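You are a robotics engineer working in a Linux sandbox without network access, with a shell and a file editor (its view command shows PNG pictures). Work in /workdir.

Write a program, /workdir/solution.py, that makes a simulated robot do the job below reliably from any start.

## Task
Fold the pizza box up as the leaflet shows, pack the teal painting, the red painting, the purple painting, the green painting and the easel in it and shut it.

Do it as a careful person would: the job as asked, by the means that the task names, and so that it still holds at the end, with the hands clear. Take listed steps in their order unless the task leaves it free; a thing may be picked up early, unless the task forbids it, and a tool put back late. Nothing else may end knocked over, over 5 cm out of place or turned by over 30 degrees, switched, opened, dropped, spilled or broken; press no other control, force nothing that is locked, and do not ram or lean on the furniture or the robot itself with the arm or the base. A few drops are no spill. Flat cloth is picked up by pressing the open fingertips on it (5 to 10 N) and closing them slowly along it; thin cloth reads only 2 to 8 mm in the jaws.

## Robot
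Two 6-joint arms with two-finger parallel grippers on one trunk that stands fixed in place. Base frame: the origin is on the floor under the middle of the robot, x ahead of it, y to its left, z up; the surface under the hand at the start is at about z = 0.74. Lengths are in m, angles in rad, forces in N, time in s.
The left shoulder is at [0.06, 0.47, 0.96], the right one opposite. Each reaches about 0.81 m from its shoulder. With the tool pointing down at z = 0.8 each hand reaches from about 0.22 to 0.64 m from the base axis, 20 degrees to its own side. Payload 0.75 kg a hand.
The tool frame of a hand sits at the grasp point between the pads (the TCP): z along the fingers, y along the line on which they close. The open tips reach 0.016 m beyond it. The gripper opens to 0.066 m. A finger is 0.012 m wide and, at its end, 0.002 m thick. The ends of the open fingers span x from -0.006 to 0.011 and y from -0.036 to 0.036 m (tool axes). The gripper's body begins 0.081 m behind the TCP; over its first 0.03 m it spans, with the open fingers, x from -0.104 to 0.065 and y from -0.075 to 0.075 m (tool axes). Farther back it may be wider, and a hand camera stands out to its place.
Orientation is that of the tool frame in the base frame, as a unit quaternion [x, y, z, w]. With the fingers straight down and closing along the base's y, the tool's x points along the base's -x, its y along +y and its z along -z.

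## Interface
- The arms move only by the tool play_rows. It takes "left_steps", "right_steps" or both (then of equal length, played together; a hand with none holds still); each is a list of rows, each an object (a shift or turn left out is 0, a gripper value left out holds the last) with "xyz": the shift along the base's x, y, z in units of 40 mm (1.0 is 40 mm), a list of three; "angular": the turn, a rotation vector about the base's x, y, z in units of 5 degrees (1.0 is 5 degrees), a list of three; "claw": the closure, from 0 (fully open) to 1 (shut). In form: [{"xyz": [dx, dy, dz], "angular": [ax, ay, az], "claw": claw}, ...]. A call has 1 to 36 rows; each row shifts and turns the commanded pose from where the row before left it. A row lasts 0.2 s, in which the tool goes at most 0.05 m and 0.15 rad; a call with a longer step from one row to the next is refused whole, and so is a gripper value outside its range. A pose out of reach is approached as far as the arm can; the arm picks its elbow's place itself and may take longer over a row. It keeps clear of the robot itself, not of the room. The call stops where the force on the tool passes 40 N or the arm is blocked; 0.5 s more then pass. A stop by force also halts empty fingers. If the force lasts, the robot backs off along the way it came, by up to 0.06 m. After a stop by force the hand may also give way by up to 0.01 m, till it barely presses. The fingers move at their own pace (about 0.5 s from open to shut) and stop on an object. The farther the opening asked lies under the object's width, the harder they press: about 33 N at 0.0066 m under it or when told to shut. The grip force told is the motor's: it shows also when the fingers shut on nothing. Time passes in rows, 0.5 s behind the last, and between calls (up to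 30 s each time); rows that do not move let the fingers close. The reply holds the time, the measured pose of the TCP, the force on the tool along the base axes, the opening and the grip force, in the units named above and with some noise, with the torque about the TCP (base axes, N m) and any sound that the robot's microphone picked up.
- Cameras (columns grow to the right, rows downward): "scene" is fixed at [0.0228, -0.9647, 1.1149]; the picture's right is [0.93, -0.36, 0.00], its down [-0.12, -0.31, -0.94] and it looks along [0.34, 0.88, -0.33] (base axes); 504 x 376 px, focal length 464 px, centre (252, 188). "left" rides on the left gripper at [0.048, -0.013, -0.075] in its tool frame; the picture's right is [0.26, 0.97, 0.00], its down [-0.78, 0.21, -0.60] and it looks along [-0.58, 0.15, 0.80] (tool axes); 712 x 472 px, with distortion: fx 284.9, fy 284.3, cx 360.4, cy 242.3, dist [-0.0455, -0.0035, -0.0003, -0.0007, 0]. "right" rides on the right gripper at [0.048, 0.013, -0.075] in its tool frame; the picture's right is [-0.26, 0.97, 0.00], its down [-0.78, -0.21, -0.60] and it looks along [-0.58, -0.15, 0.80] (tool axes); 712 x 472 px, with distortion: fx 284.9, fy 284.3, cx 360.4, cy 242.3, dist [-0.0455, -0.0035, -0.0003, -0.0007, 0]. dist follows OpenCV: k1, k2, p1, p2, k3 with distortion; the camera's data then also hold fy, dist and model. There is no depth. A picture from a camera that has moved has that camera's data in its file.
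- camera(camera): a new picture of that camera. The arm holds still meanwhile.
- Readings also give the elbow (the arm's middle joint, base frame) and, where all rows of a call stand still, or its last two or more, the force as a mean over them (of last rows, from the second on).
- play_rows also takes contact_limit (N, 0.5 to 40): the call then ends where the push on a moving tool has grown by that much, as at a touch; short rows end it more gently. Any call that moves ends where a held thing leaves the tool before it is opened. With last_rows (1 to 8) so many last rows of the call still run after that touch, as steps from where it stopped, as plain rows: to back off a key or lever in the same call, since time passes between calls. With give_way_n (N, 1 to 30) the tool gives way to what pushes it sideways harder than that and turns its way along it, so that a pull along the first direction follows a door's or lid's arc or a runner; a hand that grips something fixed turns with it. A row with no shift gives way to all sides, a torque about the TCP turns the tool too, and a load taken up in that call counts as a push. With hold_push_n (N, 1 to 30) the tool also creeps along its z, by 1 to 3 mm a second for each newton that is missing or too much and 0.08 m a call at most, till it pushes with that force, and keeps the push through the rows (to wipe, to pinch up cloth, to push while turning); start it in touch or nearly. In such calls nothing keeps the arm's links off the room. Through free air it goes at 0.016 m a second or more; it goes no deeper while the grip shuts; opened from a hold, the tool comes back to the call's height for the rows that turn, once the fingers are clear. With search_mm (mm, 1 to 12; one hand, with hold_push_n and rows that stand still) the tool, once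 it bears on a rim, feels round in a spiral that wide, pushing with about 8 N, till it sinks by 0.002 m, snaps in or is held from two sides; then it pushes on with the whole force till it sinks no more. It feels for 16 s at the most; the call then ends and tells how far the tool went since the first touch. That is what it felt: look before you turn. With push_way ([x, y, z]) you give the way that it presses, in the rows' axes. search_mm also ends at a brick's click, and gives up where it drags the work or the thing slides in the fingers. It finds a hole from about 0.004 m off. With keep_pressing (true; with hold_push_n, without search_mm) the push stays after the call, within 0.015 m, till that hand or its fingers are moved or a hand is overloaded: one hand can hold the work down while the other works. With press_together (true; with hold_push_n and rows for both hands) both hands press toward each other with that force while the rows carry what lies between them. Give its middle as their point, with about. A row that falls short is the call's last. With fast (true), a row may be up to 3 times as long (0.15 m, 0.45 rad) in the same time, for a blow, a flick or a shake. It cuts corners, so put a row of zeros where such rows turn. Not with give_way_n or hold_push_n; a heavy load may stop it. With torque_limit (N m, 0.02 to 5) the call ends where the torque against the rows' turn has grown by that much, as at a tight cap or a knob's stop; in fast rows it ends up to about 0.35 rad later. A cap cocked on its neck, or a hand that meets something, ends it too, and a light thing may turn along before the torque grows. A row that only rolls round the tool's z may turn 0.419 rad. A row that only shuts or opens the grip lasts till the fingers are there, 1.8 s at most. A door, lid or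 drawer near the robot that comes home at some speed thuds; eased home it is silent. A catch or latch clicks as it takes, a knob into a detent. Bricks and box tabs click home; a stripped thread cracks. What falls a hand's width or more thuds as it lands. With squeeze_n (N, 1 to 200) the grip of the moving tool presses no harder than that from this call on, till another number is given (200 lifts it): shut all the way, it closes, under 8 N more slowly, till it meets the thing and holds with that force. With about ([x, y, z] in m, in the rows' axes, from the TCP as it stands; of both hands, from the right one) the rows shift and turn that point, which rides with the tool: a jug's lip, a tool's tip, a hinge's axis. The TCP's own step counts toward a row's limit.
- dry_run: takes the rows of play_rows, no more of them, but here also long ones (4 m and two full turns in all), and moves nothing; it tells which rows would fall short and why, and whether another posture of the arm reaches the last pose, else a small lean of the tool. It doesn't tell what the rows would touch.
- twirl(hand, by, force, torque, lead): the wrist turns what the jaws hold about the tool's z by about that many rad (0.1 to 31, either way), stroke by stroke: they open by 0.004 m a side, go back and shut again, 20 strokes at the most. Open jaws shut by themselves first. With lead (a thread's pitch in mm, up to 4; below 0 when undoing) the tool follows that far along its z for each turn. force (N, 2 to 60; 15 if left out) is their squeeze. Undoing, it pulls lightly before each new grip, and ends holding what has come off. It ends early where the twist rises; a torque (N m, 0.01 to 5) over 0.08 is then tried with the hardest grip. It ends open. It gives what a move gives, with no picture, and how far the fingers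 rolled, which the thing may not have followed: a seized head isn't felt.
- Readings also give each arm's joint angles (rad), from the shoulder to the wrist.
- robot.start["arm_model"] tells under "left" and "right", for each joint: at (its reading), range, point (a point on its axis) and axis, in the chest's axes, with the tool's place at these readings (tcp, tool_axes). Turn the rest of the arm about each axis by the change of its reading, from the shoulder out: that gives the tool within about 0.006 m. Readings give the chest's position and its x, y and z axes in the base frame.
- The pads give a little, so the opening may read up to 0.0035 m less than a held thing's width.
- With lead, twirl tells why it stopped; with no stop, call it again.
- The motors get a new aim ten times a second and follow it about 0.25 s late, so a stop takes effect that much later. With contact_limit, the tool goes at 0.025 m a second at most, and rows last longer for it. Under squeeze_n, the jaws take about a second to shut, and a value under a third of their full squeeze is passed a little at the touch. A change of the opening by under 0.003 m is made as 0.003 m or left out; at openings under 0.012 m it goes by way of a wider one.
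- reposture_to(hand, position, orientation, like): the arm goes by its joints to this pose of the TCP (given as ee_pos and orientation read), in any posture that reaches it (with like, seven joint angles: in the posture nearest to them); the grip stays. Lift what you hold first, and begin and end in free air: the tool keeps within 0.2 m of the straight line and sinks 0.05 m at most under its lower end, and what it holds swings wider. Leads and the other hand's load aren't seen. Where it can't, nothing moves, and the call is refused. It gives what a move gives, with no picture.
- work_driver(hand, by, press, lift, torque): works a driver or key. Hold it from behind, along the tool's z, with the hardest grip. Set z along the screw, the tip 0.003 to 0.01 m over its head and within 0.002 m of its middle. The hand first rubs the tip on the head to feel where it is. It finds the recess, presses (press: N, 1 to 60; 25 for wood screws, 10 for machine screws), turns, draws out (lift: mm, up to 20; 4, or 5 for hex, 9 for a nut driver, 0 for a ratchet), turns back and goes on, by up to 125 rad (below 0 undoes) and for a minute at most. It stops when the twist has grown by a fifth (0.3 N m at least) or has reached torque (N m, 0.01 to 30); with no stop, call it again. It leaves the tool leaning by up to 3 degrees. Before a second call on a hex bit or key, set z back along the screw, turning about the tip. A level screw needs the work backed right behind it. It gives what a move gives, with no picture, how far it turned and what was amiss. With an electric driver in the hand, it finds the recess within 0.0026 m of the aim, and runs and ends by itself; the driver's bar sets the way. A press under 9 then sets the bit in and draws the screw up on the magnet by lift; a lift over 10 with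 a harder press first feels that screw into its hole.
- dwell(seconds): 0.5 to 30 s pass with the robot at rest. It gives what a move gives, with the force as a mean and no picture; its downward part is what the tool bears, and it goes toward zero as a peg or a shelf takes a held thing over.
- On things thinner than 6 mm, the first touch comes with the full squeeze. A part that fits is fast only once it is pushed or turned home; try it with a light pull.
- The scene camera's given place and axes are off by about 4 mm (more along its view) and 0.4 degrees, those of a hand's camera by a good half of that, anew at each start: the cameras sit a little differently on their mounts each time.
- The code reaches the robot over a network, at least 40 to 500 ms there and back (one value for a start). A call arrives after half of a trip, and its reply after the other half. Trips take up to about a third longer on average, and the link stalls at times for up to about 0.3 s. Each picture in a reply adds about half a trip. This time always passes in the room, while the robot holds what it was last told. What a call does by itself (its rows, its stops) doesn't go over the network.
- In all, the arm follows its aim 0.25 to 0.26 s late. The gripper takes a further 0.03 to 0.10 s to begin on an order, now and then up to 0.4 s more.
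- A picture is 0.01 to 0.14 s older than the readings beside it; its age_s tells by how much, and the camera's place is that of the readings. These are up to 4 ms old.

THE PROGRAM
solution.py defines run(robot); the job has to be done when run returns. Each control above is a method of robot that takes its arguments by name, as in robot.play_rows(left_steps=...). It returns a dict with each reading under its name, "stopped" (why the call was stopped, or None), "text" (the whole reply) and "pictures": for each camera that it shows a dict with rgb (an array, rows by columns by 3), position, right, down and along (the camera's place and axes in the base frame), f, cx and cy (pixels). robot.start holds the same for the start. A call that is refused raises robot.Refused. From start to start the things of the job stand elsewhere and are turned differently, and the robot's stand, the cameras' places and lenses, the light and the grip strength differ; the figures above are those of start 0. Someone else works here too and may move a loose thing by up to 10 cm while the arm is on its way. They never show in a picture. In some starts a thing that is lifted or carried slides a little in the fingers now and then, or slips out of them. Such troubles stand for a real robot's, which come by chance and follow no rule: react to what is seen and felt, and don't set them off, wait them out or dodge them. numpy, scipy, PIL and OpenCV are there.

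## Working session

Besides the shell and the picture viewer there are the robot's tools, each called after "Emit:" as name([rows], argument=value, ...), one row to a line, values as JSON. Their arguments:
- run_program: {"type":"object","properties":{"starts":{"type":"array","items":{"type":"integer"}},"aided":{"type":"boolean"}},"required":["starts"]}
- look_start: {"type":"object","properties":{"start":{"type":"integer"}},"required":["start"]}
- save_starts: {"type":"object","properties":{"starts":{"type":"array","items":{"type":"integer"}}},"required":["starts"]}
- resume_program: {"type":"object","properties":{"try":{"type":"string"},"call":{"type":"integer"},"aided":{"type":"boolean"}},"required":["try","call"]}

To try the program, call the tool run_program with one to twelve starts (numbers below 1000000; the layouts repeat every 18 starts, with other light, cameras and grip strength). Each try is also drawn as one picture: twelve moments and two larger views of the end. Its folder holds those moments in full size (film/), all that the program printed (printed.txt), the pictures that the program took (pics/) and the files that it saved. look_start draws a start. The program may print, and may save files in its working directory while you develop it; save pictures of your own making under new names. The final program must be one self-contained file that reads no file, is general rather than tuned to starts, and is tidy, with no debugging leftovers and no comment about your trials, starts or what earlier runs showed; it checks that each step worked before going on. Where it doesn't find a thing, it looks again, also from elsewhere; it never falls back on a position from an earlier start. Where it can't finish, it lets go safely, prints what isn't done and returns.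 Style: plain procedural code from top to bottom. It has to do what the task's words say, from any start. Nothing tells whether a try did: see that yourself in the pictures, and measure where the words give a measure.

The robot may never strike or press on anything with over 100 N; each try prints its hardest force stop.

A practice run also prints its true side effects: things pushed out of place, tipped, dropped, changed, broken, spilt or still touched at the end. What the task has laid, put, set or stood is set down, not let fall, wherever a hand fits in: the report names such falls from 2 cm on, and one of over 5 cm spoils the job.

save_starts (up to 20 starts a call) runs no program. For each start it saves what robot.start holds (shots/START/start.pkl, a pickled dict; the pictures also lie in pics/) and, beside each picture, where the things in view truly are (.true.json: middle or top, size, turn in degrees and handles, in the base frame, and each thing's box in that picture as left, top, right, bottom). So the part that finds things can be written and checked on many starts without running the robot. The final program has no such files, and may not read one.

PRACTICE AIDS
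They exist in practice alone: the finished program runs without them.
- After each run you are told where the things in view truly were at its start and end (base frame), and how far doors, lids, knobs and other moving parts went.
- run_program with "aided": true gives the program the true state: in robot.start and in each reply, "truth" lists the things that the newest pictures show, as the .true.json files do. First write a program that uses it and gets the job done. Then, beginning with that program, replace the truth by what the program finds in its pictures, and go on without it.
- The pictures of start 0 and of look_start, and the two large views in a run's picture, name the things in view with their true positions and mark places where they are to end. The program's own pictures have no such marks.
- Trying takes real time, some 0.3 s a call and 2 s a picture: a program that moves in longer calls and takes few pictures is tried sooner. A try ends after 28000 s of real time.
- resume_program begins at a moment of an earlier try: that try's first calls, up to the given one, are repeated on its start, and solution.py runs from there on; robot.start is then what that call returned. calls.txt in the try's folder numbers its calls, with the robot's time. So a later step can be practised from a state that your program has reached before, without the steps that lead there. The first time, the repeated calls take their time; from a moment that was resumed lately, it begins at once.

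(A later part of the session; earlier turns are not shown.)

```bash
cd /workdir && cat src/g_lid.py src/dev.py; cat tmp/te2.py; cat dev/x39.py
```

```text
# ---------------------------------------------------------------- the lid

def fold_wings(job):
    """The lid's two wings up, a little past upright so that they will pass inside the walls, and its flap most of the way."""
    for name, along, target, x, yaw in (("far wing", -225, 94, 0.375, -3), ("near wing", -225, 94, 0.385, 4), ("flap", 0, 68, 0.385, 4)):
        place = clear_of_board(job, (x, -0.18, np.radians(yaw)), 0.1)
        bring_box(job, place)
        raise_flap(job, name, along, target, place)
        checkpoint(job, name)


def on_lid(back, lid, reach, inside=0.0):
    """(y, z) in the box frame of a point of the lid, reach from its crease."""
    return mm(-91.5, 1.5) + 0.0481 * ray(180 - back) + reach * ray(180 - back - lid) + inside * ray(90 - back - lid)


def shared(angle):
    """How the back wall's crease and the lid's share a turn of the lid."""
    lid = max(min(angle / 3, 13), angle - 89)
    return angle - lid, lid


def lift_lid(job, end):
    """Pinches the lid's flap and lifts the lid, so that it stays far enough off the table to get behind it."""
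    out, flap = -box_frame(job.place)[0][:, 1], job.folds["flap"]

    def grip(angle, hold, opening, reach=0.018):
        point = on_lid(*shared(angle), 0.174) + reach * ray(180 - angle - flap)
        return by_finger(in_box(job, 0, *(1000 * point)), across(out, EZ, flap - 90 + 0.95 * angle, *hold), 0, opening)

    start = job.folds["back"] + job.folds["lid"]
    hold, room = best_hold(job, lambda hold: [grip(start, hold, 0, 0.08)] + [grip(a, hold, 0) for a in np.linspace(start, end, 5)],
                           other=balls_now(job, "left"))
    swing(job, "right", grip(start, hold, 0.03, 0.08))
    move(job, "right", grip(start, hold, 0.03), step=0.012)
    play(job, {"right": [grip(start, hold, 0)] * 8}, free=False, squeeze_n=25)
    play(job, {"right": [grip(a, hold, 0) for a in np.arange(start + 2, end + 1, 2)]}, free=False)
    take_reply(job, job.robot.dwell(seconds=3))
    say2(job, "lifted")
    play(job, {"right": [grip(a, hold, 0) for a in np.arange(end, 29, -3)]}, free=False)
    play(job, {"right": [grip(30, hold, 0.04)] * 3}, free=False, squeeze_n=200)
    move(job, "right", grip(30, hold, 0.04, 0.08), step=0.012)


def behind_lid(job, angle, hold, back_off=0.02, push=2.0, opening=0.0, folds=None):
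    """The pose with the right hand's front fingertip on the lid's outer face, back_off from its end.
    While the lid is low, the lid's end rides on the finger's slope instead."""
    rot = box_frame(job.place)[0]
    lean = np.interp(angle, [64, 110, 160], [50, 22, 15])
    tip = on_lid(*(folds or shared(angle)), 0.1755, -CARD / 2) - back_off * ray(min(180 - angle, 66 + lean)) - mm(2, 0)
    return by_finger(in_box(job, 0, *(1000 * tip)), across(-rot[:, 1], EZ, -lean, *hold), -hold[0], opening,
                     push * rot @ np.r_[0, ray(90 - angle)])


def get_behind_lid(job, hold):
    back = -box_frame(job.place)[0][:, 1]
    point = behind_lid(job, job.folds["back"] + job.folds["lid"], hold, push=0, folds=(job.folds["back"], job.folds["lid"]))
    swing(job, "right", pose(point.pos + 0.05 * back + 0.1 * EZ, point.rot, 0.0))
    move(job, "right", pose(point.pos + 0.035 * back, point.rot, 0.0), point, step=0.012)


def bend_lid(job):
    """Pushes the lid upright from behind, and eases it back."""
    start = job.folds["back"] + job.folds["lid"]
    hold = best_hold(job, lambda hold: [behind_lid(job, angle, hold) for angle in np.linspace(start, 99, 6)],
                     other=balls_now(job, "left"))[0]
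    get_behind_lid(job, hold)
    play(job, {"right": [behind_lid(job, angle, hold) for angle in np.arange(start + 2, 100, 2)]}, free=False)
    take_reply(job, job.robot.dwell(seconds=3))
    say2(job, "upright")
    play(job, {"right": [behind_lid(job, angle, hold, push=0) for angle in np.arange(98, 30, -3)]}, free=False)
    pos, rot = true_pose(job.arms["right"])
    move(job, "right", pose(pos - 0.04 * box_frame(job.place)[0][:, 1] + 0.03 * EZ, rot, 0.0))


def locate_lid(job, *states):
    """Measures the box and the angle at which its lid rests, from first guesses of the back wall's and the lid's folds."""
    overview(job, [dict(back=back, lid=lid) for back, lid in states], dict(back=10, lid=4, flap=4))
    return job.folds["back"] + job.folds["lid"]


def packing_place(job):
    return clear_of_board(job, (0.35, -0.185, 0), 0.1)


def crease_back(job):
    """Creases the back wall while the left hand can still hold the empty floor down; the lid then stays half open."""
    bring_box(job, packing_place(job))
    for _ in range(5):
        angle = locate_lid(job, (1, 1), (23, 2), (33, 10))
        if angle > 33:
            return
        park(job, "right")
        hold_down(job, "left", [(-30, 15), (-55, 15)], 15, (30, 35, 40))
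        if angle < 18:
            lift_lid(job, 74)
        else:
            bend_lid(job)
        lift_off(job, "left", 0.1)
        park(job, "left")
    raise Failed("the lid could not be raised")


def astride(job, hold, angle, forward, down):
    """The right hand's pose with one fingertip behind the back wall and the other on the lid, which stands at an angle."""
    box_rot, lean = box_frame(job.place)[0], 42.5 - 0.88 * (angle - 150)
    rot, force = across(-box_rot[:, 1], EZ, -lean, *hold), down * box_rot @ np.r_[0, ray(90 - angle)]
    point = by_finger(in_box(job, 0, -94, 34), rot, hold[0], 0.063, forward * box_rot[:, 1])
    point.wrench = point.wrench + np.r_[force, np.cross(tip_lever(rot, -hold[0], 0.063), force)]
    return point


def on_flap(angle, flap):
    """(y, z) of the point of the flap's outer face where the finger pushes it, the lid standing at an angle."""
    return on_lid(86, angle - 86, 0.174) + 0.023 * ray(180 - angle - flap) - CARD / 2 * ray(90 - angle - flap)


def push_lid_over(job):
    """The right hand gets behind the lid and pushes it over, coming down to its hinge; returns its hold."""
    def point(angle, hold):
        back_off = np.interp(angle, [85, 130, 148], [0.02, 0.07, 0.125])
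        return behind_lid(job, angle, hold, back_off, 0.28 / (0.1755 - back_off), np.interp(angle, [100, 140], [0, 0.063]))

    start = job.folds["back"] + job.folds["lid"]
    hold, room = best_hold(job, lambda hold: [point(angle, hold) for angle in np.linspace(start, 148, 9)]
                           + [astride(job, hold, angle, 0, 0) for angle in (150, 180)], other=balls_now(job, "left"))
    print("push", hold, room)
    get_behind_lid(job, hold)
    play(job, {"right": [point(angle, hold) for angle in np.r_[np.arange(start + 1, 130, 1.5), 130:149]]}, free=False)
    move(job, "right", astride(job, hold, 150, 1, 6), step=0.005, free=False)
    return hold


def tuck_flap(job, left, right):
    """The left hand takes the lid by its corner, bends the flap in against the right hand, and leads it into the box."""
    rest, heel, lead = job.folds["flap"], fingertip(job, "right", right[0])[0], np.zeros(2)
    pos, rot = true_pose(job.arms["left"])
    ready = from_front(job, left, on_flap(150, rest) + mm(8, 12), 0.031)
    move(job, "left", pose(pos + 0.003 * EZ, rot, 0.0), from_front(job, left, mm(135, 70)),
         from_front(job, left, mm(135, 150), 0.031), ready, step=0.012)
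    settle(job, "left", ready); tell(job, "ready", left, right)
    stages = np.array([(148, rest - 4), (155, rest + 4), (158, 82), (160, 96), (162, 102), (167, 102), (172, 101), (173, 100)])
    for last, stage in zip(stages, stages[1:]):
        paths, shift = {"left": [], "right": []}, [fingertip(job, "right", right[0])[0] - heel, 0]
        for angle, flap in np.vstack([np.linspace(last, stage, 3 + int(np.abs((stage - last) / [1, 3]).max()))[1:], stage]):
            push = 9 * np.clip((flap - rest) / 40, 0, 1)
            paths["left"].append(from_front(job, left, on_flap(angle, flap) + shift + lead, 0.031, push * ray(90 - angle - flap) - [0, 1.5]))
            paths["right"].append(astride(job, right, 150, 1 + 0.7 * push, np.interp(angle, [150, 160], [6, 2])))
        play(job, paths, free=False)
        miss = on_flap(*stage) + [fingertip(job, "right", right[0])[0] - heel, 0] - fingertip(job, "left", left[0])
        lead = np.clip(lead + 0.6 * miss, -0.012, 0.012)
        tell(job, "%d/%d" % tuple(stage), left, right)
    play(job, {"right": [astride(job, right, angle, 5, np.interp(angle, [160, 174], [2, 9])) for angle in range(152, 178, 2)]},
         free=False)
    tell(job, "held", left, right)
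    tip = fingertip(job, "left", left[0])
    play(job, {"left": path_through(job, "left", [from_front(job, left, tip + mm(*step), 0.036) for step in ((12, 4), (24, 14))], 0.004),
               "right": [astride(job, right, *stage) for stage in np.linspace((176, 5, 9), (180, 1, 12), 5)]}, free=False)
    tell(job, "let go", left, right)
    job.place = job.place + np.r_[box_frame(job.place)[0][:2, 1] * (fingertip(job, "right", right[0])[0] - heel + 0.003), 0]
    move(job, "left", from_front(job, left, mm(100, 110), 0.036), from_front(job, left, mm(62, 100)), step=0.012)
    move(job, "left", from_front(job, left, mm(62, 70), 0, (0, -4)), from_front(job, left, mm(62, 53), 0, (0, -14)), step=0.004, free=False)
    tell(job, "pressed", left, right)


def shut_box(job):
    left, room = best_hold(job, lambda hold: [from_front(job, hold, mm(*tip)) for tip in ((135, 150), (60, 100), (60, 50))], hand="left")
    print("left", left, room)
    swing(job, "left", from_front(job, left, mm(84, 130)))
    move(job, "left", from_front(job, left, mm(84, 57)), step=0.012)
    settle(job, "left", from_front(job, left, mm(84, 57)))
    move(job, "left", from_front(job, left, mm(84, 52)), from_front(job, left, mm(84, 52), 0, (-2, -16)), step=0.004, free=False)
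    say2(job, "anchor", "left")
    right = push_lid_over(job)
    tuck_flap(job, left, right)
    pos, rot = true_pose(job.arms["right"])
    back = -box_frame(job.place)[0][:, 1]
    move(job, "right", pose(pos + 0.01 * back + 0.005 * EZ, rot, JAW), pose(pos + 0.03 * back + 0.08 * EZ, rot, JAW), step=0.012)
    take_reply(job, job.robot.dwell(seconds=3))
    lift_off(job, "left", 0.1)
    tell(job, "off", left, right)


def close_box(job):
    """Shuts the lid with its flap and wings inside the walls, and sees that it stays shut."""
    for _ in range(3):
        bring_box(job, packing_place(job))
        locate_lid(job, (job.folds["back"], job.folds["lid"]))
        park(job, "right")
        shut_box(job)
        park(job, "left")
        job.folds["flap"] = 75.0
        if locate_lid(job, (89, 91), (85, 75), (70, 60), (52, 45)) > 161:
            return
    raise Failed("the lid did not stay shut")


# ---------------------------------------------------------------- dev helpers
import pickle, base64, time
np.set_printoptions(suppress=True, precision=1, linewidth=220)
NAMES = {"front wall": "front", "wall top": "top", "inner wall": "inner", "back wall": "back", "lid": "lid", "lid flap": "flap"}
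for _a, _b in (("left", "far"), ("right", "near")):
    for _c, _d in (("side", "side"), ("front ear", "front ear"), ("back ear", "back ear"), ("lid wing", "wing")):
        NAMES[_a + " " + _c] = _b + " " + _d
DEV = SimpleNamespace(until=1e99, stops=0, max_stops=1, calls=0, log=[], truth={}, fresh={}, views=[], job=None)

def note_truth(reply):
    if "truth" in reply:
        DEV.fresh = {t["name"]: t for t in reply["truth"]}
        DEV.truth.update(DEV.fresh)

def true_place():
    b = DEV.truth["pizza box"]
    return np.r_[b["centre"][:2], np.radians(b["yaw"] % 360 - 180)]

def true_folds():
    return {NAMES[n[10:]]: t["now"] for n, t in DEV.fresh.items() if "now" in t}

def tstr():
    if "pizza box" not in DEV.truth: return ""
    b = DEV.truth["pizza box"]
    sh = lambda n: "".join(w[0] for w in n.split()) if " " in n else n
    return "box %.0f %.0f %.0f yaw %.0f tilt %s | " % (*(np.array(b["centre"]) * 1e3), b["yaw"] % 360 - 180, b["tilt"]) + " ".join("%s=%.0f" % (sh(n), v) for n, v in sorted(true_folds().items()) if abs(v) > 0.5)

def wrap(robot):
    def mk(name):
        def call(**kw):
            if time.time() > DEV.until: print("FAILED real time", DEV.calls); raise SystemExit
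            r = getattr(robot, name)(**kw)
            DEV.calls += 1
            note_truth(r)
            if r.get("stopped"):
                print("  STOP", DEV.calls, r["stopped"][:90]); DEV.stops += "held thing" not in r["stopped"]
                if DEV.stops > DEV.max_stops: raise SystemExit
            for line in r["text"].split("\n"):
                if name != "dry_run" and any(w in line.lower() for w in ("sound","hear","short","click","micro","thud","crack","snap")): print("  TXT", DEV.calls, line[:200])
            DEV.log.append((DEV.calls, name, {k: v for k, v in r.items() if k not in ("pictures", "text", "truth")},
                            {h: (a.command, a.side.copy(), a.lag.copy()) for h, a in DEV.job.arms.items()} if DEV.job else None))
            return r
        return call
    note_truth(robot.start)
    return SimpleNamespace(start=robot.start, Refused=robot.Refused, **{n: mk(n) for n in ("play_rows", "camera", "dwell", "dry_run", "reposture_to")})

def checkpoint(job, name):
    auto_ck(job)
    print("CHECKPOINT", name, "call", DEV.calls, "t %.0f" % job.reply["time_s"], tstr())

def restore(robot):
    d, DEV.calls, tr = pickle.loads(base64.b64decode(CK))
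    DEV.truth = {**tr, **DEV.truth}
    job = SimpleNamespace(**{"clicked": False, "things": {}, "gains": dict.fromkeys(("left","right","scene"), np.ones(3,np.float32)), **d}, robot=robot, matches=[])
    if "left_ee_pos" in robot.start: take_reply(job, robot.start)
    DEV.job = job
    for a in job.arms.values():
        if not hasattr(a, "anchor"): a.aim = a.anchor = None
    return job

DEV.cks = {}
def auto_ck(job):
    DEV.cks[DEV.calls] = pickle.dumps(({k: v for k, v in vars(job).items() if k not in ("robot", "reply", "matches", "views")}, DEV.calls, DEV.truth))
_play = play
def play(job, *a, **k):
    DEV.job = job
    r = _play(job, *a, **k); auto_ck(job)
    return r

def dump():
    pickle.dump(DEV.cks, open("cks.pkl", "wb"))
    pickle.dump(DEV.log, open("log.pkl", "wb"))
    pickle.dump(DEV.views, open("views.pkl", "wb"))

def tipbox(job, hand):
    p, r = true_pose(job.arms[hand]); R, t = box_frame(job.place)
    return R.T @ (p + TIP * r[:, 2] - t) * 1e3

def say(job, tag, hand="right"):
    a = job.arms[hand]
    print(DEV.calls, tag, "tip", tipbox(job, hand), "op %.1f" % (a.opening * 1e3), "F", box_frame(job.place)[0].T @ a.force, tstr())

_look = look
def look(job, camera):
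    v = _look(job, camera); auto_ck(job)
    DEV.views.append(dict(call=DEV.calls, gains=job.gains[camera], camera=camera, rgb=v.rgb, lens=v.lens, dist=v.dist, pos=v.pos, rot=v.rot, truth=dict(DEV.truth), fresh=list(DEV.fresh),
                          place=getattr(job, "place", None), folds=dict(getattr(job, "folds", {})), hands={h: (*true_pose(a), a.opening) for h, a in job.arms.items()}))
    return v

def relocate_flat(job, h, target=(0,0,0)):
    v = look(job, h); m = match_blank(v, job.place, sure=True)
    def f(x):
        R, t = box_frame(x); return ((project(v, m.local @ R.T + t)[0] - m.target) * m.normals).sum(axis=1)
    job.place = least_squares(f, job.place, x_scale=[1, 1, 5]).x
def leanof(job,h,out,up):
    r=true_pose(job.arms[h])[1]; return np.degrees(np.arctan2(r[:,2]@out,-r[:,2]@up))
def tips(job,h):
    p, r = true_pose(job.arms[h]); R, t = box_frame(job.place); o=job.arms[h].opening
    return [R.T @ (p + r@[TIP_X,s*o/2,TIP] - t) * 1e3 for s in (-1,1)]
def say2(job,tag,h='right'):
    a=job.arms[h]; t=tips(job,h)
    print(DEV.calls, tag, t[0], t[1], "op %.1f gf %.1f" % (a.opening * 1e3, job.reply[h+'_finger_force']), "F", box_frame(job.place)[0].T @ a.force, tstr().replace('tilt 0 ',''))

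def run(robot):
    try: experiment(restore(wrap(robot)) if CK else make_job(wrap(robot)))
    except (Failed, SystemExit) as e: print("FAILED", e)
    finally: dump()

def true_state(job):
    folds = dict(job.folds); folds.update({NAMES[n[10:]]: t["now"] for n, t in DEV.truth.items() if "now" in t})
    seen = [("floor" if n == "pizza box" else NAMES[n[10:]], t["centre"]) for n, t in DEV.fresh.items() if n == "pizza box" or "now" in t]
    names = {n for n, _ in seen} | {"floor"}
    def whole(n): return n == "floor" or (n in names and whole(PANELS[n].parent))
    seen = [(n, c) for n, c in seen if whole(n)]
    def f(x):
        fr = panel_frames(x, folds)
        return np.r_[np.concatenate([(fr[n][0] @ np.r_[(PANELS[n].outline.min(0) + PANELS[n].outline.max(0)) / 2, 0.0015] + fr[n][1])[:2] - c[:2] for n, c in seen] + [[]]), (x - true_place()) * [0.3, 0.3, 0.03]]
    return least_squares(f, true_place()).x, folds
def set_gauge(job):
    job.gauge = true_state(job)[0], np.array(job.place)
def gauged(job):
    (t0, c0), (t, folds) = job.gauge, true_state(job)
    return np.r_[c0[:2] + turn(EZ, c0[2] - t0[2])[:2, :2] @ (t[:2] - t0[:2]), t[2] + c0[2] - t0[2]], folds
def report(job, tag, fit, free):
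    if "pizza box" not in DEV.truth or not hasattr(job, "gauge"):
        print(DEV.calls, tag, fit.place * [1e3, 1e3, 57.3], "n%d s%.2f" % (fit.count, fit.share), {k: round(fit.folds[k]) for k in free or {}}); return
    place, folds = gauged(job); DEV.views[-1]["true"] = place, folds
    print(DEV.calls, tag, "%.0f %.0f y%.0f" % tuple(fit.place * [1e3, 1e3, 57.3]), "err", (fit.place - place) * [1e3, 1e3, 57.3], "n%d s%.2f d%.1f" % (fit.count, fit.share, fit.doubt[:2].max() * 1e3),
          " ".join("%s %.0f/%.0f" % ("".join(w[0] for w in k.split()), fit.folds[k], folds[k]) for k in free or {}))
def say2(job,tag,h='right'):
    a=job.arms[h]; p, r = true_pose(a); R, t = box_frame(gauged(job)[0] if "pizza box" in DEV.truth and hasattr(job, "gauge") else job.place)
    t=[R.T @ (p + r@[TIP_X,s*a.opening/2,TIP] - t) * 1e3 for s in (-1,1)]
    f=lambda v: " ".join("%.0f" % x for x in v[:2]) + " %.1f" % v[2]
    print(DEV.calls, tag, "[%s][%s] op%.0f gf%.0f F[%.0f %.0f %.0f]" % (f(t[0]), f(t[1]), a.opening * 1e3, job.reply[h+'_finger_force'], *(R.T @ a.force)), tstr().replace('tilt 0 ','').replace('box ',''))
TIP_X=0.004

def tstr():
    if "pizza box" not in DEV.truth: return ""
    b = DEV.truth["pizza box"]; f=dict.fromkeys(CREASES,0); f.update({NAMES[n[10:]]: t["now"] for n, t in DEV.truth.items() if "now" in t})
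    return "%.0f %.0f y%.0f t%s | " % (*(np.array(b["centre"][:2]) * 1e3), b["yaw"] % 360 - 180, b["tilt"]) + " ".join(
        k + ",".join("%.0f" % f[n] for n in names) for k, names in (("s",("far side","near side")),("fe",("far front ear","near front ear")),("be",("far back ear","near back ear")),("F",("front","top","inner")),("w",("far wing","near wing","flap")),("L",("back","lid"))) if any(abs(f[n])>0.5 for n in names) and not (k in ("s","fe","F") and f["inner"]>85 and abs(f["top"]-90)<3))

def tell(job,tag,left,right):
    place,f=gauged(job); j=moved(job,place); L=job.arms['left']; Rr=job.arms['right']; R=box_frame(place)[0]
    c=fingertip(j,'left',left[0]); a=f['back']+f['lid']; d=c-on_lid(f['back'],f['lid'],0.174); B=fingertip(j,'right',right[0])
    e=on_lid(f['back'],f['lid'],0.174)+0.0407*ray(180-a-f['flap'])
    print(DEV.calls,tag,'b%.0f a%.0f f%.0f rho%.0f gap%.1f'%(f['back'],a,f['flap'],1e3*d@ray(180-a-f['flap']),1e3*d@ray(270-a-f['flap'])-1.5),'c',c*1e3,'e',e*1e3,'B',B*1e3,'FL',(R.T@L.force)[1:],'FR',(R.T@Rr.force)[1:],'box',1e3*(place-job.place)[:2],'t',DEV.truth['pizza box']['tilt'])

_print = print
def print(*a, **k):
    if DEV.job is None and __name__ in ("solution",) and not DEV.calls: return _print(*a, **k)
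    with open("dev.txt", "a") as f: _print(*a, file=f)
    if a and str(a[0]).startswith("FAILED") or len(a) > 1 and a[0] == "CHECKPOINT" and a[1] in ("back", "end", "packed"): _print(*a)

def true_thing(job, name):
    t = DEV.truth[name]; (t0, c0) = job.gauge
    return np.r_[c0[:2] + turn(EZ, c0[2] - t0[2])[:2, :2] @ (np.array(t["centre"][:2]) - t0[:2]), t["foot_top_z"][0]], t["yaw"], t["tilt"]
def tell_thing(job, name, tag):
    th = job.things[name]; s = ""
    if name in DEV.truth and hasattr(job, "gauge"):
        p, yaw, tilt = true_thing(job, name); s = "err %s y%.0f tilt %s" % ((th.foot - p) * 1e3, (np.degrees(th.yaw) - yaw + 45) % 90 - 45, tilt)
    print(DEV.calls, tag, name[:5], th.foot * 1e3, "y%.0f s%.2f" % (np.degrees(th.yaw), th.score), "box", box_coordinates(job, th.foot), s)
def say_grip(job, hand, name, tag):
    a = job.arms[hand]; p, r = true_pose(a)
    print(DEV.calls, tag, hand, "tip", (p + tip_lever(r, 0, 0)) * 1e3, "op %.1f" % (a.opening * 1e3), "F", a.force, "t %.0f" % job.reply["time_s"])
from tr import *
import os
runs=[r for r in sorted(glob.glob('/workdir/runs/09[45]_*')) if os.path.exists(r+'/views.pkl')]
def table_edge(views):
    xs, ys = np.arange(0.15, 0.42, 0.003), np.arange(-0.45, 0.35, 0.004)
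    steps = []
    for view in views:
        plain = cv2.morphologyEx((brownness(view) > 0).astype(np.uint8), cv2.MORPH_OPEN, np.ones((15, 15))) + view.hidden == 0
        plain = cv2.erode(top_down(view, plain, xs, ys, TABLE), np.ones((7, 3))) > 0.99
        light = np.log(top_down(view, view.light, xs, ys, TABLE) + 10)
        steps.append(np.where(plain, np.roll(light, -2, axis=0) - np.roll(light, 2, axis=0), np.nan))
    steps = np.hstack(steps)
    score = (np.abs(steps) > 0.08).sum(axis=1) / (np.isfinite(steps).sum(axis=1) + 100)
    return xs, score
for run in runs:
    V=pickle.load(open(run+'/views.pkl','rb'))
    g={c:white_balance(next(d for d in V if d['camera']==c)['rgb']) for c in HANDS if any(d['camera']==c for d in V)}
    vs=[d for d in V if d['camera'] in HANDS and not any(d['folds'].values())][3:17]
    if len(vs)<10: continue
    xs,s=table_edge([as_view({**d,'gains':g[d['camera']]}) for d in vs]); k=s[3:-3].argmax()+3
    print(run[-7:],'%.3f %.2f'%(xs[k],s[k]),'rest %.2f'%s[3:-3][xs[3:-3]>xs[k]+0.02].max(),''.join(str(min(int(x*10),9)) for x in s))
name,along="near side",0
def state(job,stand,tag):
    arm=job.arms['right']; pl,f=gauged(job); p,rr=true_pose(arm); j=moved(job,pl,**f)
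    cr,o,up=crease_frame(j,name,along); sg=np.sign(rr[:,1]@o); w=WIDTHS[name.split()[-1]]
    lean=np.degrees(np.arctan2(rr[:,2]@o,-rr[:,2]@up))
    tips=[p+tip_lever(rr,s,arm.opening)-cr for s in (-sg,sg)]; t2=np.array([[t@o,t@up] for t in tips])
    e=np.array([0,-CARD/2])+w*ray(f[name]); s=(e-t2[1])@ray(lean+90)
    print(DEV.calls,tag,'l%.2f t%.1f s%.2f op%.1f g%.1f'%(lean,f[name],s*1e3,arm.opening*1e3,job.reply['right_finger_force']),'F %.0f %.0f'%(arm.force@o,arm.force[2]),'T %.2f'%(np.array(job.reply['right_torque'])@np.cross(o,up)),'in %.1f %.2f out %.1f %.2f'%tuple(t2.ravel()*1e3))
    return t2
def fine_pry(job,hold,lean,stages,chunk):
    arm, (width, angle), press, push = job.arms["right"], edge_of(job, name), 24, 4
    stand = stance(job, name, along, JAW - 0.004 - width * np.cos(np.radians(angle)), hold)
    press_down(job, stand, lean, JAW, 8, width * np.sin(np.radians(angle)) + 0.012); state(job,stand,'down')
    stand.tip = stand.tip - 0.003 * stand.out
    play(job, {"right": with_jaws([at(stand, lean, JAW - 0.005, 8, 3)] * 4, JAW - 0.007)}, free=False, squeeze_n=8)
    anchor(job, stand)
    for share in (0.6, 0.85, 1):
        play(job, {"right": with_jaws([at(stand, lean, arm.opening, share * press, share * push)] * 2, JAW - 0.007)}, free=False)
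        stand.trim -= max(arm.force[2] - share * press - 1, 0)
    state(job,stand,'pressed')
    inset = arm.opening - width * np.cos(np.radians(angle))
    for end, squeeze in stages:
        path = [at(stand, k, span_of(width, inset, angle, k + 3), press, push, roll=np.clip((k + 3) / 2, 0, 1))
                for k in np.r_[lean, lean, np.arange(lean, end, 1.0 if end < 15 else 1.4), end, end, end]]
        n = chunk if end==14 else 99
        for i in range(0,len(path),n):
            done = play(job, {"right": with_jaws(path[i:i+n], less=0.014)}, free=False, squeeze_n=squeeze); state(job,stand,'e%d'%end)
            if arm.opening < path[-1].opening - 0.011: break
        if arm.opening < path[-1].opening - 0.011: break
        trim(job, stand, 28)
        lean = end
    let_go(job, stand, lean / 3, JAW, 0.045); state(job,stand,'rest')
def both_touch(job,hold):
    width=edge_of(job,name)[0]
    stand = stance(job, name, along, JAW - 0.004 - width, hold)
    press_down(job, stand, 0, JAW, 8, 0.012); state(job,stand,'l0')
    for k in (0,-1,-2,-3,-4,-5,-6,-7,-5,-3,-1):
        play(job,{"right":[at(stand,k,JAW,14)]*3},free=False); state(job,stand,'k%d'%k)
    move(job,"right",at(stand,-1,JAW,height=0.03),step=0.01)
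def experiment(job):
    DEV.max_stops=8
    hold, room, stroke = next_stroke(job, name, along, 0, 0); firm=0.55/0.0482
    stages = ((0.5, 0.75 * firm), (7, firm), (14, firm), (22, 0.88 * firm))
    swing(job, "right", at(stance(job, name, along, 0.012, hold), 0, JAW, height=0.09))
    both_touch(job,hold)
    fine_pry(job,hold,-3,stages,1)
```

```bash
cd /workdir && cat src/b_box.py
```

```text
# ---------------------------------------------------------------- the box

# Box frame: origin on the table under the middle of the floor, y toward the slotted front wall, z up.
# Each panel: parent, a point of its crease, the crease's axis, its outline in the flat blank (mm),
# and which edges of the outline are cut. "far" is +x, "near" is -x.
CARD = 0.003


def make_panels():
    def whole(half):
        return half + [(-x, y) for x, y in half[::-1]]

    panels = {
        "floor": (None, (0, 0), (1, 0), whole([(96.5, -91.5), (96.5, 91.5)]), ()),
        "front": ("floor", (0, 91.5), (1, 0), whole([(98, 91.5), (98, 139.6)]), (0, 2)),
        "top": ("front", (0, 139.6), (1, 0), whole([(93.8, 139.6), (93.8, 146.3)]), (0, 2)),
        "inner": ("top", (0, 146.3), (1, 0), whole([(93.8, 146.3), (91.1, 192.6), (70, 192.6), (69, 195.6),
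                                                    (36, 195.6), (35, 192.6)]), tuple(range(11))),
        "back": ("floor", (0, -91.5), (-1, 0), whole([(96.5, -139.6), (96.5, -91.5)]), (0, 2)),
        "lid": ("back", (0, -139.6), (-1, 0), whole([(93.3, -313.6), (93.3, -139.6)]), ()),
        "flap": ("lid", (0, -313.6), (-1, 0), whole([(76, -354.3), (87.8, -313.6)]), (0, 2, 3))}
    for sign, name in ((1, "far"), (-1, "near")):
        for part, parent, point, axis, outline, cut in (
                ("side", "floor", (96.5, 0), (0, -sign), [(96.5, -88.2), (144.7, -88.2), (144.7, 88.2), (96.5, 88.2)], (1,)),
                ("front ear", name + " side", (0, 88.2), (1, 0),
                 [(99.1, 88.2), (142.8, 88.2), (142.8, 128.3), (132.9, 148.2), (99.1, 148.2)], (1, 2, 3, 4)),
                ("back ear", name + " side", (0, -88.2), (-1, 0),
                 [(99.4, -88.2), (142.9, -88.2), (142.9, -124.2), (133, -144), (99.4, -144)], (1, 2, 3, 4)),
                ("wing", "lid", (93.3, 0), (0, -sign), [(93.3, -306.9), (132.5, -291.7), (132.5, -190.3), (120, -166.9),
                                                        (110, -154.5), (101, -148.6), (93.3, -146.6)], (0, 1, 2, 3, 4, 5))):
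            panels[name + " " + part] = (parent, (sign * point[0], point[1]), axis,
                                         [(sign * x, y) for x, y in outline], cut)
    made = {}
    for name, (parent, point, axis, outline, cut) in panels.items():
        outline = np.array(outline, float) / 1000
        along = np.roll(outline, -1, axis=0) - outline
        sense = np.sign(np.sum(outline[:, 0] * along[:, 1] - outline[:, 1] * along[:, 0]))
        outward = sense * np.c_[along[:, 1], -along[:, 0]] / np.linalg.norm(along, axis=1)[:, None]
        made[name] = SimpleNamespace(parent=parent, pivot=np.r_[mm(*point), CARD / 2], axis=np.r_[axis, 0.0],
                                     outline=outline, outward=outward, cut=cut)
    return made


PANELS = make_panels()
CREASES = [name for name in PANELS if name != "floor"]


def box_frame(place):
    """Rotation and origin of the box frame for a place (x, y, yaw)."""
    return turn(EZ, place[2]), np.r_[place[:2], TABLE]


def panel_frames(place, folds):
    """For each panel the rotation and shift that take flat-blank points to the base frame (folds in degrees)."""
    frames = {"floor": box_frame(place)}
    for name in CREASES:
        panel = PANELS[name]
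        rot, shift = frames[panel.parent]
        folded = rot @ deg(panel.axis, folds[name])
        frames[name] = folded, shift + (rot - folded) @ panel.pivot
    return frames


def edge_samples(name, edges, spacing):
    """Points along edges of a panel's outline, and the outward direction at each."""
    panel, points, outward = PANELS[name], [np.zeros((0, 2))], [np.zeros((0, 2))]
    for index in edges:
        a, b = panel.outline[index], panel.outline[(index + 1) % len(panel.outline)]
        count = int(np.linalg.norm(b - a) / spacing)
        if count >= 2:
            points.append(a + (np.arange(count)[:, None] + 1) / (count + 1) * (b - a))
            outward.append(np.tile(panel.outward[index], (count, 1)))
    return np.vstack(points), np.vstack(outward)


def blank_outline():
    """Samples of the flat blank's outer outline (the narrow slits left out)."""
    parts = [edge_samples(name, panel.cut[:-1] if "ear" in name else panel.cut, 0.004)
             for name, panel in PANELS.items() if name not in ("front", "top", "back")]
    return np.vstack([part[0] for part in parts]), np.vstack([part[1] for part in parts])


# ---------------------------------------------------------------- pictures

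def project(view, points, rot=None, pos=None):
    """Pixels of base-frame points, and whether each lies within the lens's field."""
    local = (points - (view.pos if pos is None else pos)) @ (view.rot if rot is None else rot)
    depth = np.maximum(local[..., 2], 1e-4)
    x, y = local[..., 0] / depth, local[..., 1] / depth
    k1, k2, p1, p2, k3 = view.dist
    r2 = np.minimum(x * x + y * y, 3.6)
    gain = 1 + r2 * (k1 + r2 * (k2 + r2 * k3))
    u = (x * gain + 2 * p1 * x * y + p2 * (r2 + 2 * x * x)) * view.lens[0, 0] + view.lens[0, 2]
    v = (y * gain + p1 * (r2 + 2 * y * y) + 2 * p2 * x * y) * view.lens[1, 1] + view.lens[1, 2]
    height, width = view.rgb.shape[:2]
    seen = (local[..., 2] > 0.01) & (r2 < 3.5) & (u > 0) & (v > 0) & (u < width - 1) & (v < height - 1)
    return np.stack([u, v], axis=-1), seen


def sample(image, pixels, outside=np.nan):
    return map_coordinates(image, [pixels[..., 1], pixels[..., 0]], order=1, cval=outside)


def camera_pose(arm, view, flaw):
    """Where a hand's camera truly was, for given flaws of the arm."""
    pos, rot = chain(arm, view.q + joint_error(flaw, view.torques))[:2]
    return rot @ from_vec(flaw[11:14]) @ view.mount[0], pos + rot @ (view.mount[1] + flaw[8:11])


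def white_balance(rgb):
    """The gains that take a camera's colour cast away, from a picture that shows much of the grey table."""
    pixels = cv2.blur(rgb, (5, 5))[::4, ::4].reshape(-1, 3) + 1.0
    pixels = pixels[(pixels.mean(axis=1) > 0.8 * np.median(pixels)) & (pixels.max(axis=1) < 254)]
    warmth = np.log(pixels[:, 0] / pixels[:, 2])
    grey = np.median(pixels[np.abs(warmth - np.percentile(warmth, 25)) < 0.1], axis=0)
    return (TABLE_TINT * grey.mean() / grey).astype(np.float32)


def make_view(job, camera, picture):
    rgb = np.ascontiguousarray(np.asarray(picture["rgb"])[..., :3])
    if camera not in job.gains:
        job.gains[camera] = white_balance(rgb)
    smooth = cv2.GaussianBlur(rgb.astype(np.float32), (0, 0), 0.7) * job.gains[camera]
    total = smooth.sum(axis=2)
    view = SimpleNamespace(
        camera=camera, rgb=rgb, smooth=smooth, light=total / 3, warmth=(smooth[..., 0] - smooth[..., 2]) / (total + 30),
        lens=np.array([[picture["f"], 0, picture["cx"]], [0, picture.get("fy", picture["f"]), picture["cy"]], [0, 0, 1]]),
        dist=np.array(picture.get("dist", [0] * 5), float), pos=np.array(picture["position"], float),
        rot=nearest_rotation(np.array([picture["right"], picture["down"], picture["along"]], float).T))
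    black = (view.light < 75) & (view.warmth < 0.06)
    view.hidden = cv2.dilate(cv2.morphologyEx(black.astype(np.uint8), cv2.MORPH_OPEN, np.ones((5, 5))),
                             np.ones((5, 5))).astype(np.float32)
    if camera in job.arms:
        arm = job.arms[camera]
        view.q, view.torques = arm.q.copy(), weight_torques(arm, arm.q)
        view.mount = arm.read[1].T @ view.rot, arm.read[1].T @ (view.pos - arm.read[0])
        view.rot, view.pos = camera_pose(arm, view, arm.flaw)
    return view


def look(job, camera):
    return make_view(job, camera, job.robot.camera(camera=camera)["pictures"][camera])


def top_down(view, image, xs, ys, height):
    """An image resampled on a level plane (0 outside the picture): rows along the base's x, columns along its y."""
    grid = np.stack([*np.meshgrid(xs, ys, indexing="ij"), np.full((len(xs), len(ys)), height)], axis=-1)
    pixels, seen = project(view, grid)
    pixels = pixels.astype(np.float32)
    return cv2.remap(image.astype(np.float32), pixels[..., 0], pixels[..., 1], cv2.INTER_LINEAR) * seen


def brownness(view):
    """For each pixel: from -1 for the grey of the table to 1 for the brown of card or wood."""
    return np.clip((view.warmth - np.percentile(view.warmth[view.hidden == 0], 25) - 0.08) / 0.03, -1, 1)


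def search_flat(views, outlines, box=None):
    """Coarse places of a flat brown shape, one for each yaw, with their scores and the best first.
    The shape is matched against the brown areas on the table, those of the box left out."""
    cell = 0.006
    xs, ys = np.arange(-0.25, 1.15, cell), np.arange(-1.1, 0.95, cell)
    grid, votes = np.stack(np.meshgrid(xs, ys, indexing="ij"), axis=-1), np.zeros((len(xs), len(ys)), np.float32)
    for view in views:
        near = np.linalg.norm(grid - view.pos[:2], axis=2) < 0.55
        votes += near * top_down(view, brownness(view) * (view.hidden == 0), xs, ys, TABLE)
    if box is not None:
        covered = np.zeros(votes.shape, np.uint8)
        covered[tuple(np.round((box[:, :2] - grid[0, 0]) / cell).astype(int).T)] = 1
        votes[(cv2.dilate(covered, np.ones((5, 5))) > 0) | (grid[..., 0] < BODY_X)] = -0.3
    votes, options = np.clip(votes, -1, 1), []
    for yaw in np.radians(np.arange(-180, 180, 3)):
        shape = np.zeros((141, 141), np.uint8)
        for outline in outlines:
            corners = outline @ turn(EZ, yaw)[:2, :2].T / cell + 70
            cv2.fillPoly(shape, [np.round(corners[:, ::-1]).astype(np.int32)], 1)
        template = 2.0 * shape - cv2.dilate(shape, np.ones((11, 11)))
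        score = cv2.matchTemplate(votes, template.astype(np.float32), cv2.TM_CCORR) / np.abs(template).sum()
        row, column = np.unravel_index(score.argmax(), score.shape)
        options.append((score.max(), np.array([xs[row + 70], ys[column + 70], yaw])))
    return sorted(options, key=lambda option: -option[0])


def find_edges(view, pixels, normals, reach):
    """Along each normal, the offset of the strongest step from card to table, and whether there is one."""
    offsets = np.arange(-reach - 2, reach + 2.01, 0.5)
    line = pixels[:, None] + offsets[None, :, None] * normals[:, None]
    profile = np.where(sample(view.hidden, line, 1) > 0, np.nan, sample(view.warmth, line))
    drop, offsets = np.nan_to_num(profile[:, :-4] - profile[:, 4:]), offsets[2:-2]
    peak = np.clip((drop * (1 - 0.3 * np.abs(offsets) / reach)).argmax(axis=1), 1, len(offsets) - 2)
    before, at, after = (drop[np.arange(len(peak)), peak + shift] for shift in (-1, 0, 1))
    fine = 0.5 * np.clip(0.5 * (before - after) / np.minimum(before - 2 * at + after, -1e-9), -1, 1)
    return offsets[peak] + fine, (at > 0.025) & (before > 0) & (after > 0)


def edge_normals(view, points, along, outward, rot=None, pos=None):
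    """Pixels of edge points, unit normals of the edges in the picture (outward), and which are in view."""
    pixels, seen = project(view, points, rot, pos)
    tangent = project(view, points + 0.001 * along, rot, pos)[0] - pixels
    normals = np.c_[tangent[:, 1], -tangent[:, 0]] / (np.linalg.norm(tangent, axis=1)[:, None] + 1e-9)
    facing = ((project(view, points + 0.001 * outward, rot, pos)[0] - pixels) * normals).sum(axis=1)
    return pixels, normals * np.where(facing < 0, -1, 1)[:, None], seen


def register_blank(view, place, reaches, nudge=(0, 0, 0)):
    """Fits the camera's pose to the flat blank's outline; returns the matched edges and their share."""
    flat, flat_out = blank_outline()
    box_rot, box_pos = box_frame(place)
    outward = np.c_[flat_out, np.zeros(len(flat))] @ box_rot.T
    rot, pos = from_vec(nudge) @ view.rot, view.pos
    for reach in reaches:
        facing = ((pos - box_pos - np.c_[flat, np.zeros(len(flat))] @ box_rot.T) * outward).sum(axis=1) > 0
        local = np.c_[flat, np.where(facing, 0, CARD)]
        points = local @ box_rot.T + box_pos
        pixels, normals, seen = edge_normals(view, points, np.cross(EZ, outward), outward, rot, pos)
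        seen &= (sample(view.hidden, pixels, 1) == 0) & (points[:, 0] > SHADE_X)
        offsets, found = find_edges(view, pixels, normals, reach)
        found &= seen
        target = (pixels + offsets[:, None] * normals)[found]

        def misses(x):
            r, p = from_vec(x[:3]) @ rot, pos + x[3:]
            edges = ((project(view, points[found], r, p)[0] - target) * normals[found]).sum(axis=1)
            return np.r_[edges, (p - view.pos) * reach / 0.06, to_vec(r @ view.rot.T) * reach / 0.3]

        fit = least_squares(misses, np.zeros(6), loss="cauchy", f_scale=reach / 4, x_scale=[1, 1, 1, 0.3, 0.3, 0.3],
                            max_nfev=12)
        rot, pos = from_vec(fit.x[:3]) @ rot, pos + fit.x[3:]
    good = np.abs(fit.fun[:-6]) < 1.0
    return SimpleNamespace(view=view, local=local[found][good], target=target[good], normals=normals[found][good],
                           count=good.sum(), share=good.sum() / max(seen.sum(), 1))


def match_blank(view, place, sure):
    """register_blank from several first guesses; None if the outline is not there."""
    best = register_blank(view, place, (12, 8, 5, 3) if sure else (40, 30, 20, 12, 8, 5, 3))
    for nudge in np.vstack([np.zeros(3), 0.07 * np.eye(3), -0.07 * np.eye(3)]):
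        if best.share > 0.75:
            break
        other = register_blank(view, place, (40, 30, 20, 12, 8, 5, 3), nudge)
        best = other if other.count > best.count else best
    return best if best.share > 0.55 and best.count > 50 else None


def add_match(job, match):
    """Fits joint zeros, flex and camera mounts of both arms, and the blank's places, to all matched outlines.
    A new match that does not agree with the others is left out; tells if it was taken."""
    arms, matches = [job.arms[hand] for hand in HANDS], job.matches + [(len(job.places) - 1, match)]
    first = np.r_[arms[0].flaw, arms[1].flaw, np.ravel(job.places)]

    def misses(x):
        flaws, rows = dict(zip(HANDS, x[:28].reshape(2, 14))), []
        for index, match in matches:
            view, (box_rot, box_pos) = match.view, box_frame(x[28:].reshape(-1, 3)[index])
            rot, pos = camera_pose(job.arms[view.camera], view, flaws[view.camera])
            pixels = project(view, match.local @ box_rot.T + box_pos, rot, pos)[0]
            rows.append(((pixels - match.target) * match.normals).sum(axis=1) * np.sqrt(12 / match.count))
        return np.concatenate(rows + [(flaw - FLAW_GUESS) / FLAW_SPREAD for flaw in flaws.values()]
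                              + [(x[28:] - first[28:]) / 0.1])

    fit = least_squares(misses, first, x_scale=np.r_[FLAW_SPREAD, FLAW_SPREAD, [0.01] * (len(first) - 28)], max_nfev=10)
    print("match", match.view.camera, match.count, "%.2f" % match.share, "%.1f" % (fit.cost - job.misfit))
    if fit.cost > job.misfit + 16:
        return False
    arms[0].flaw, arms[1].flaw = fit.x[:14], fit.x[14:28]
    job.matches, job.misfit, job.places = matches, fit.cost, list(fit.x[28:].reshape(-1, 3))
    job.place = job.places[-1]
    return True
```

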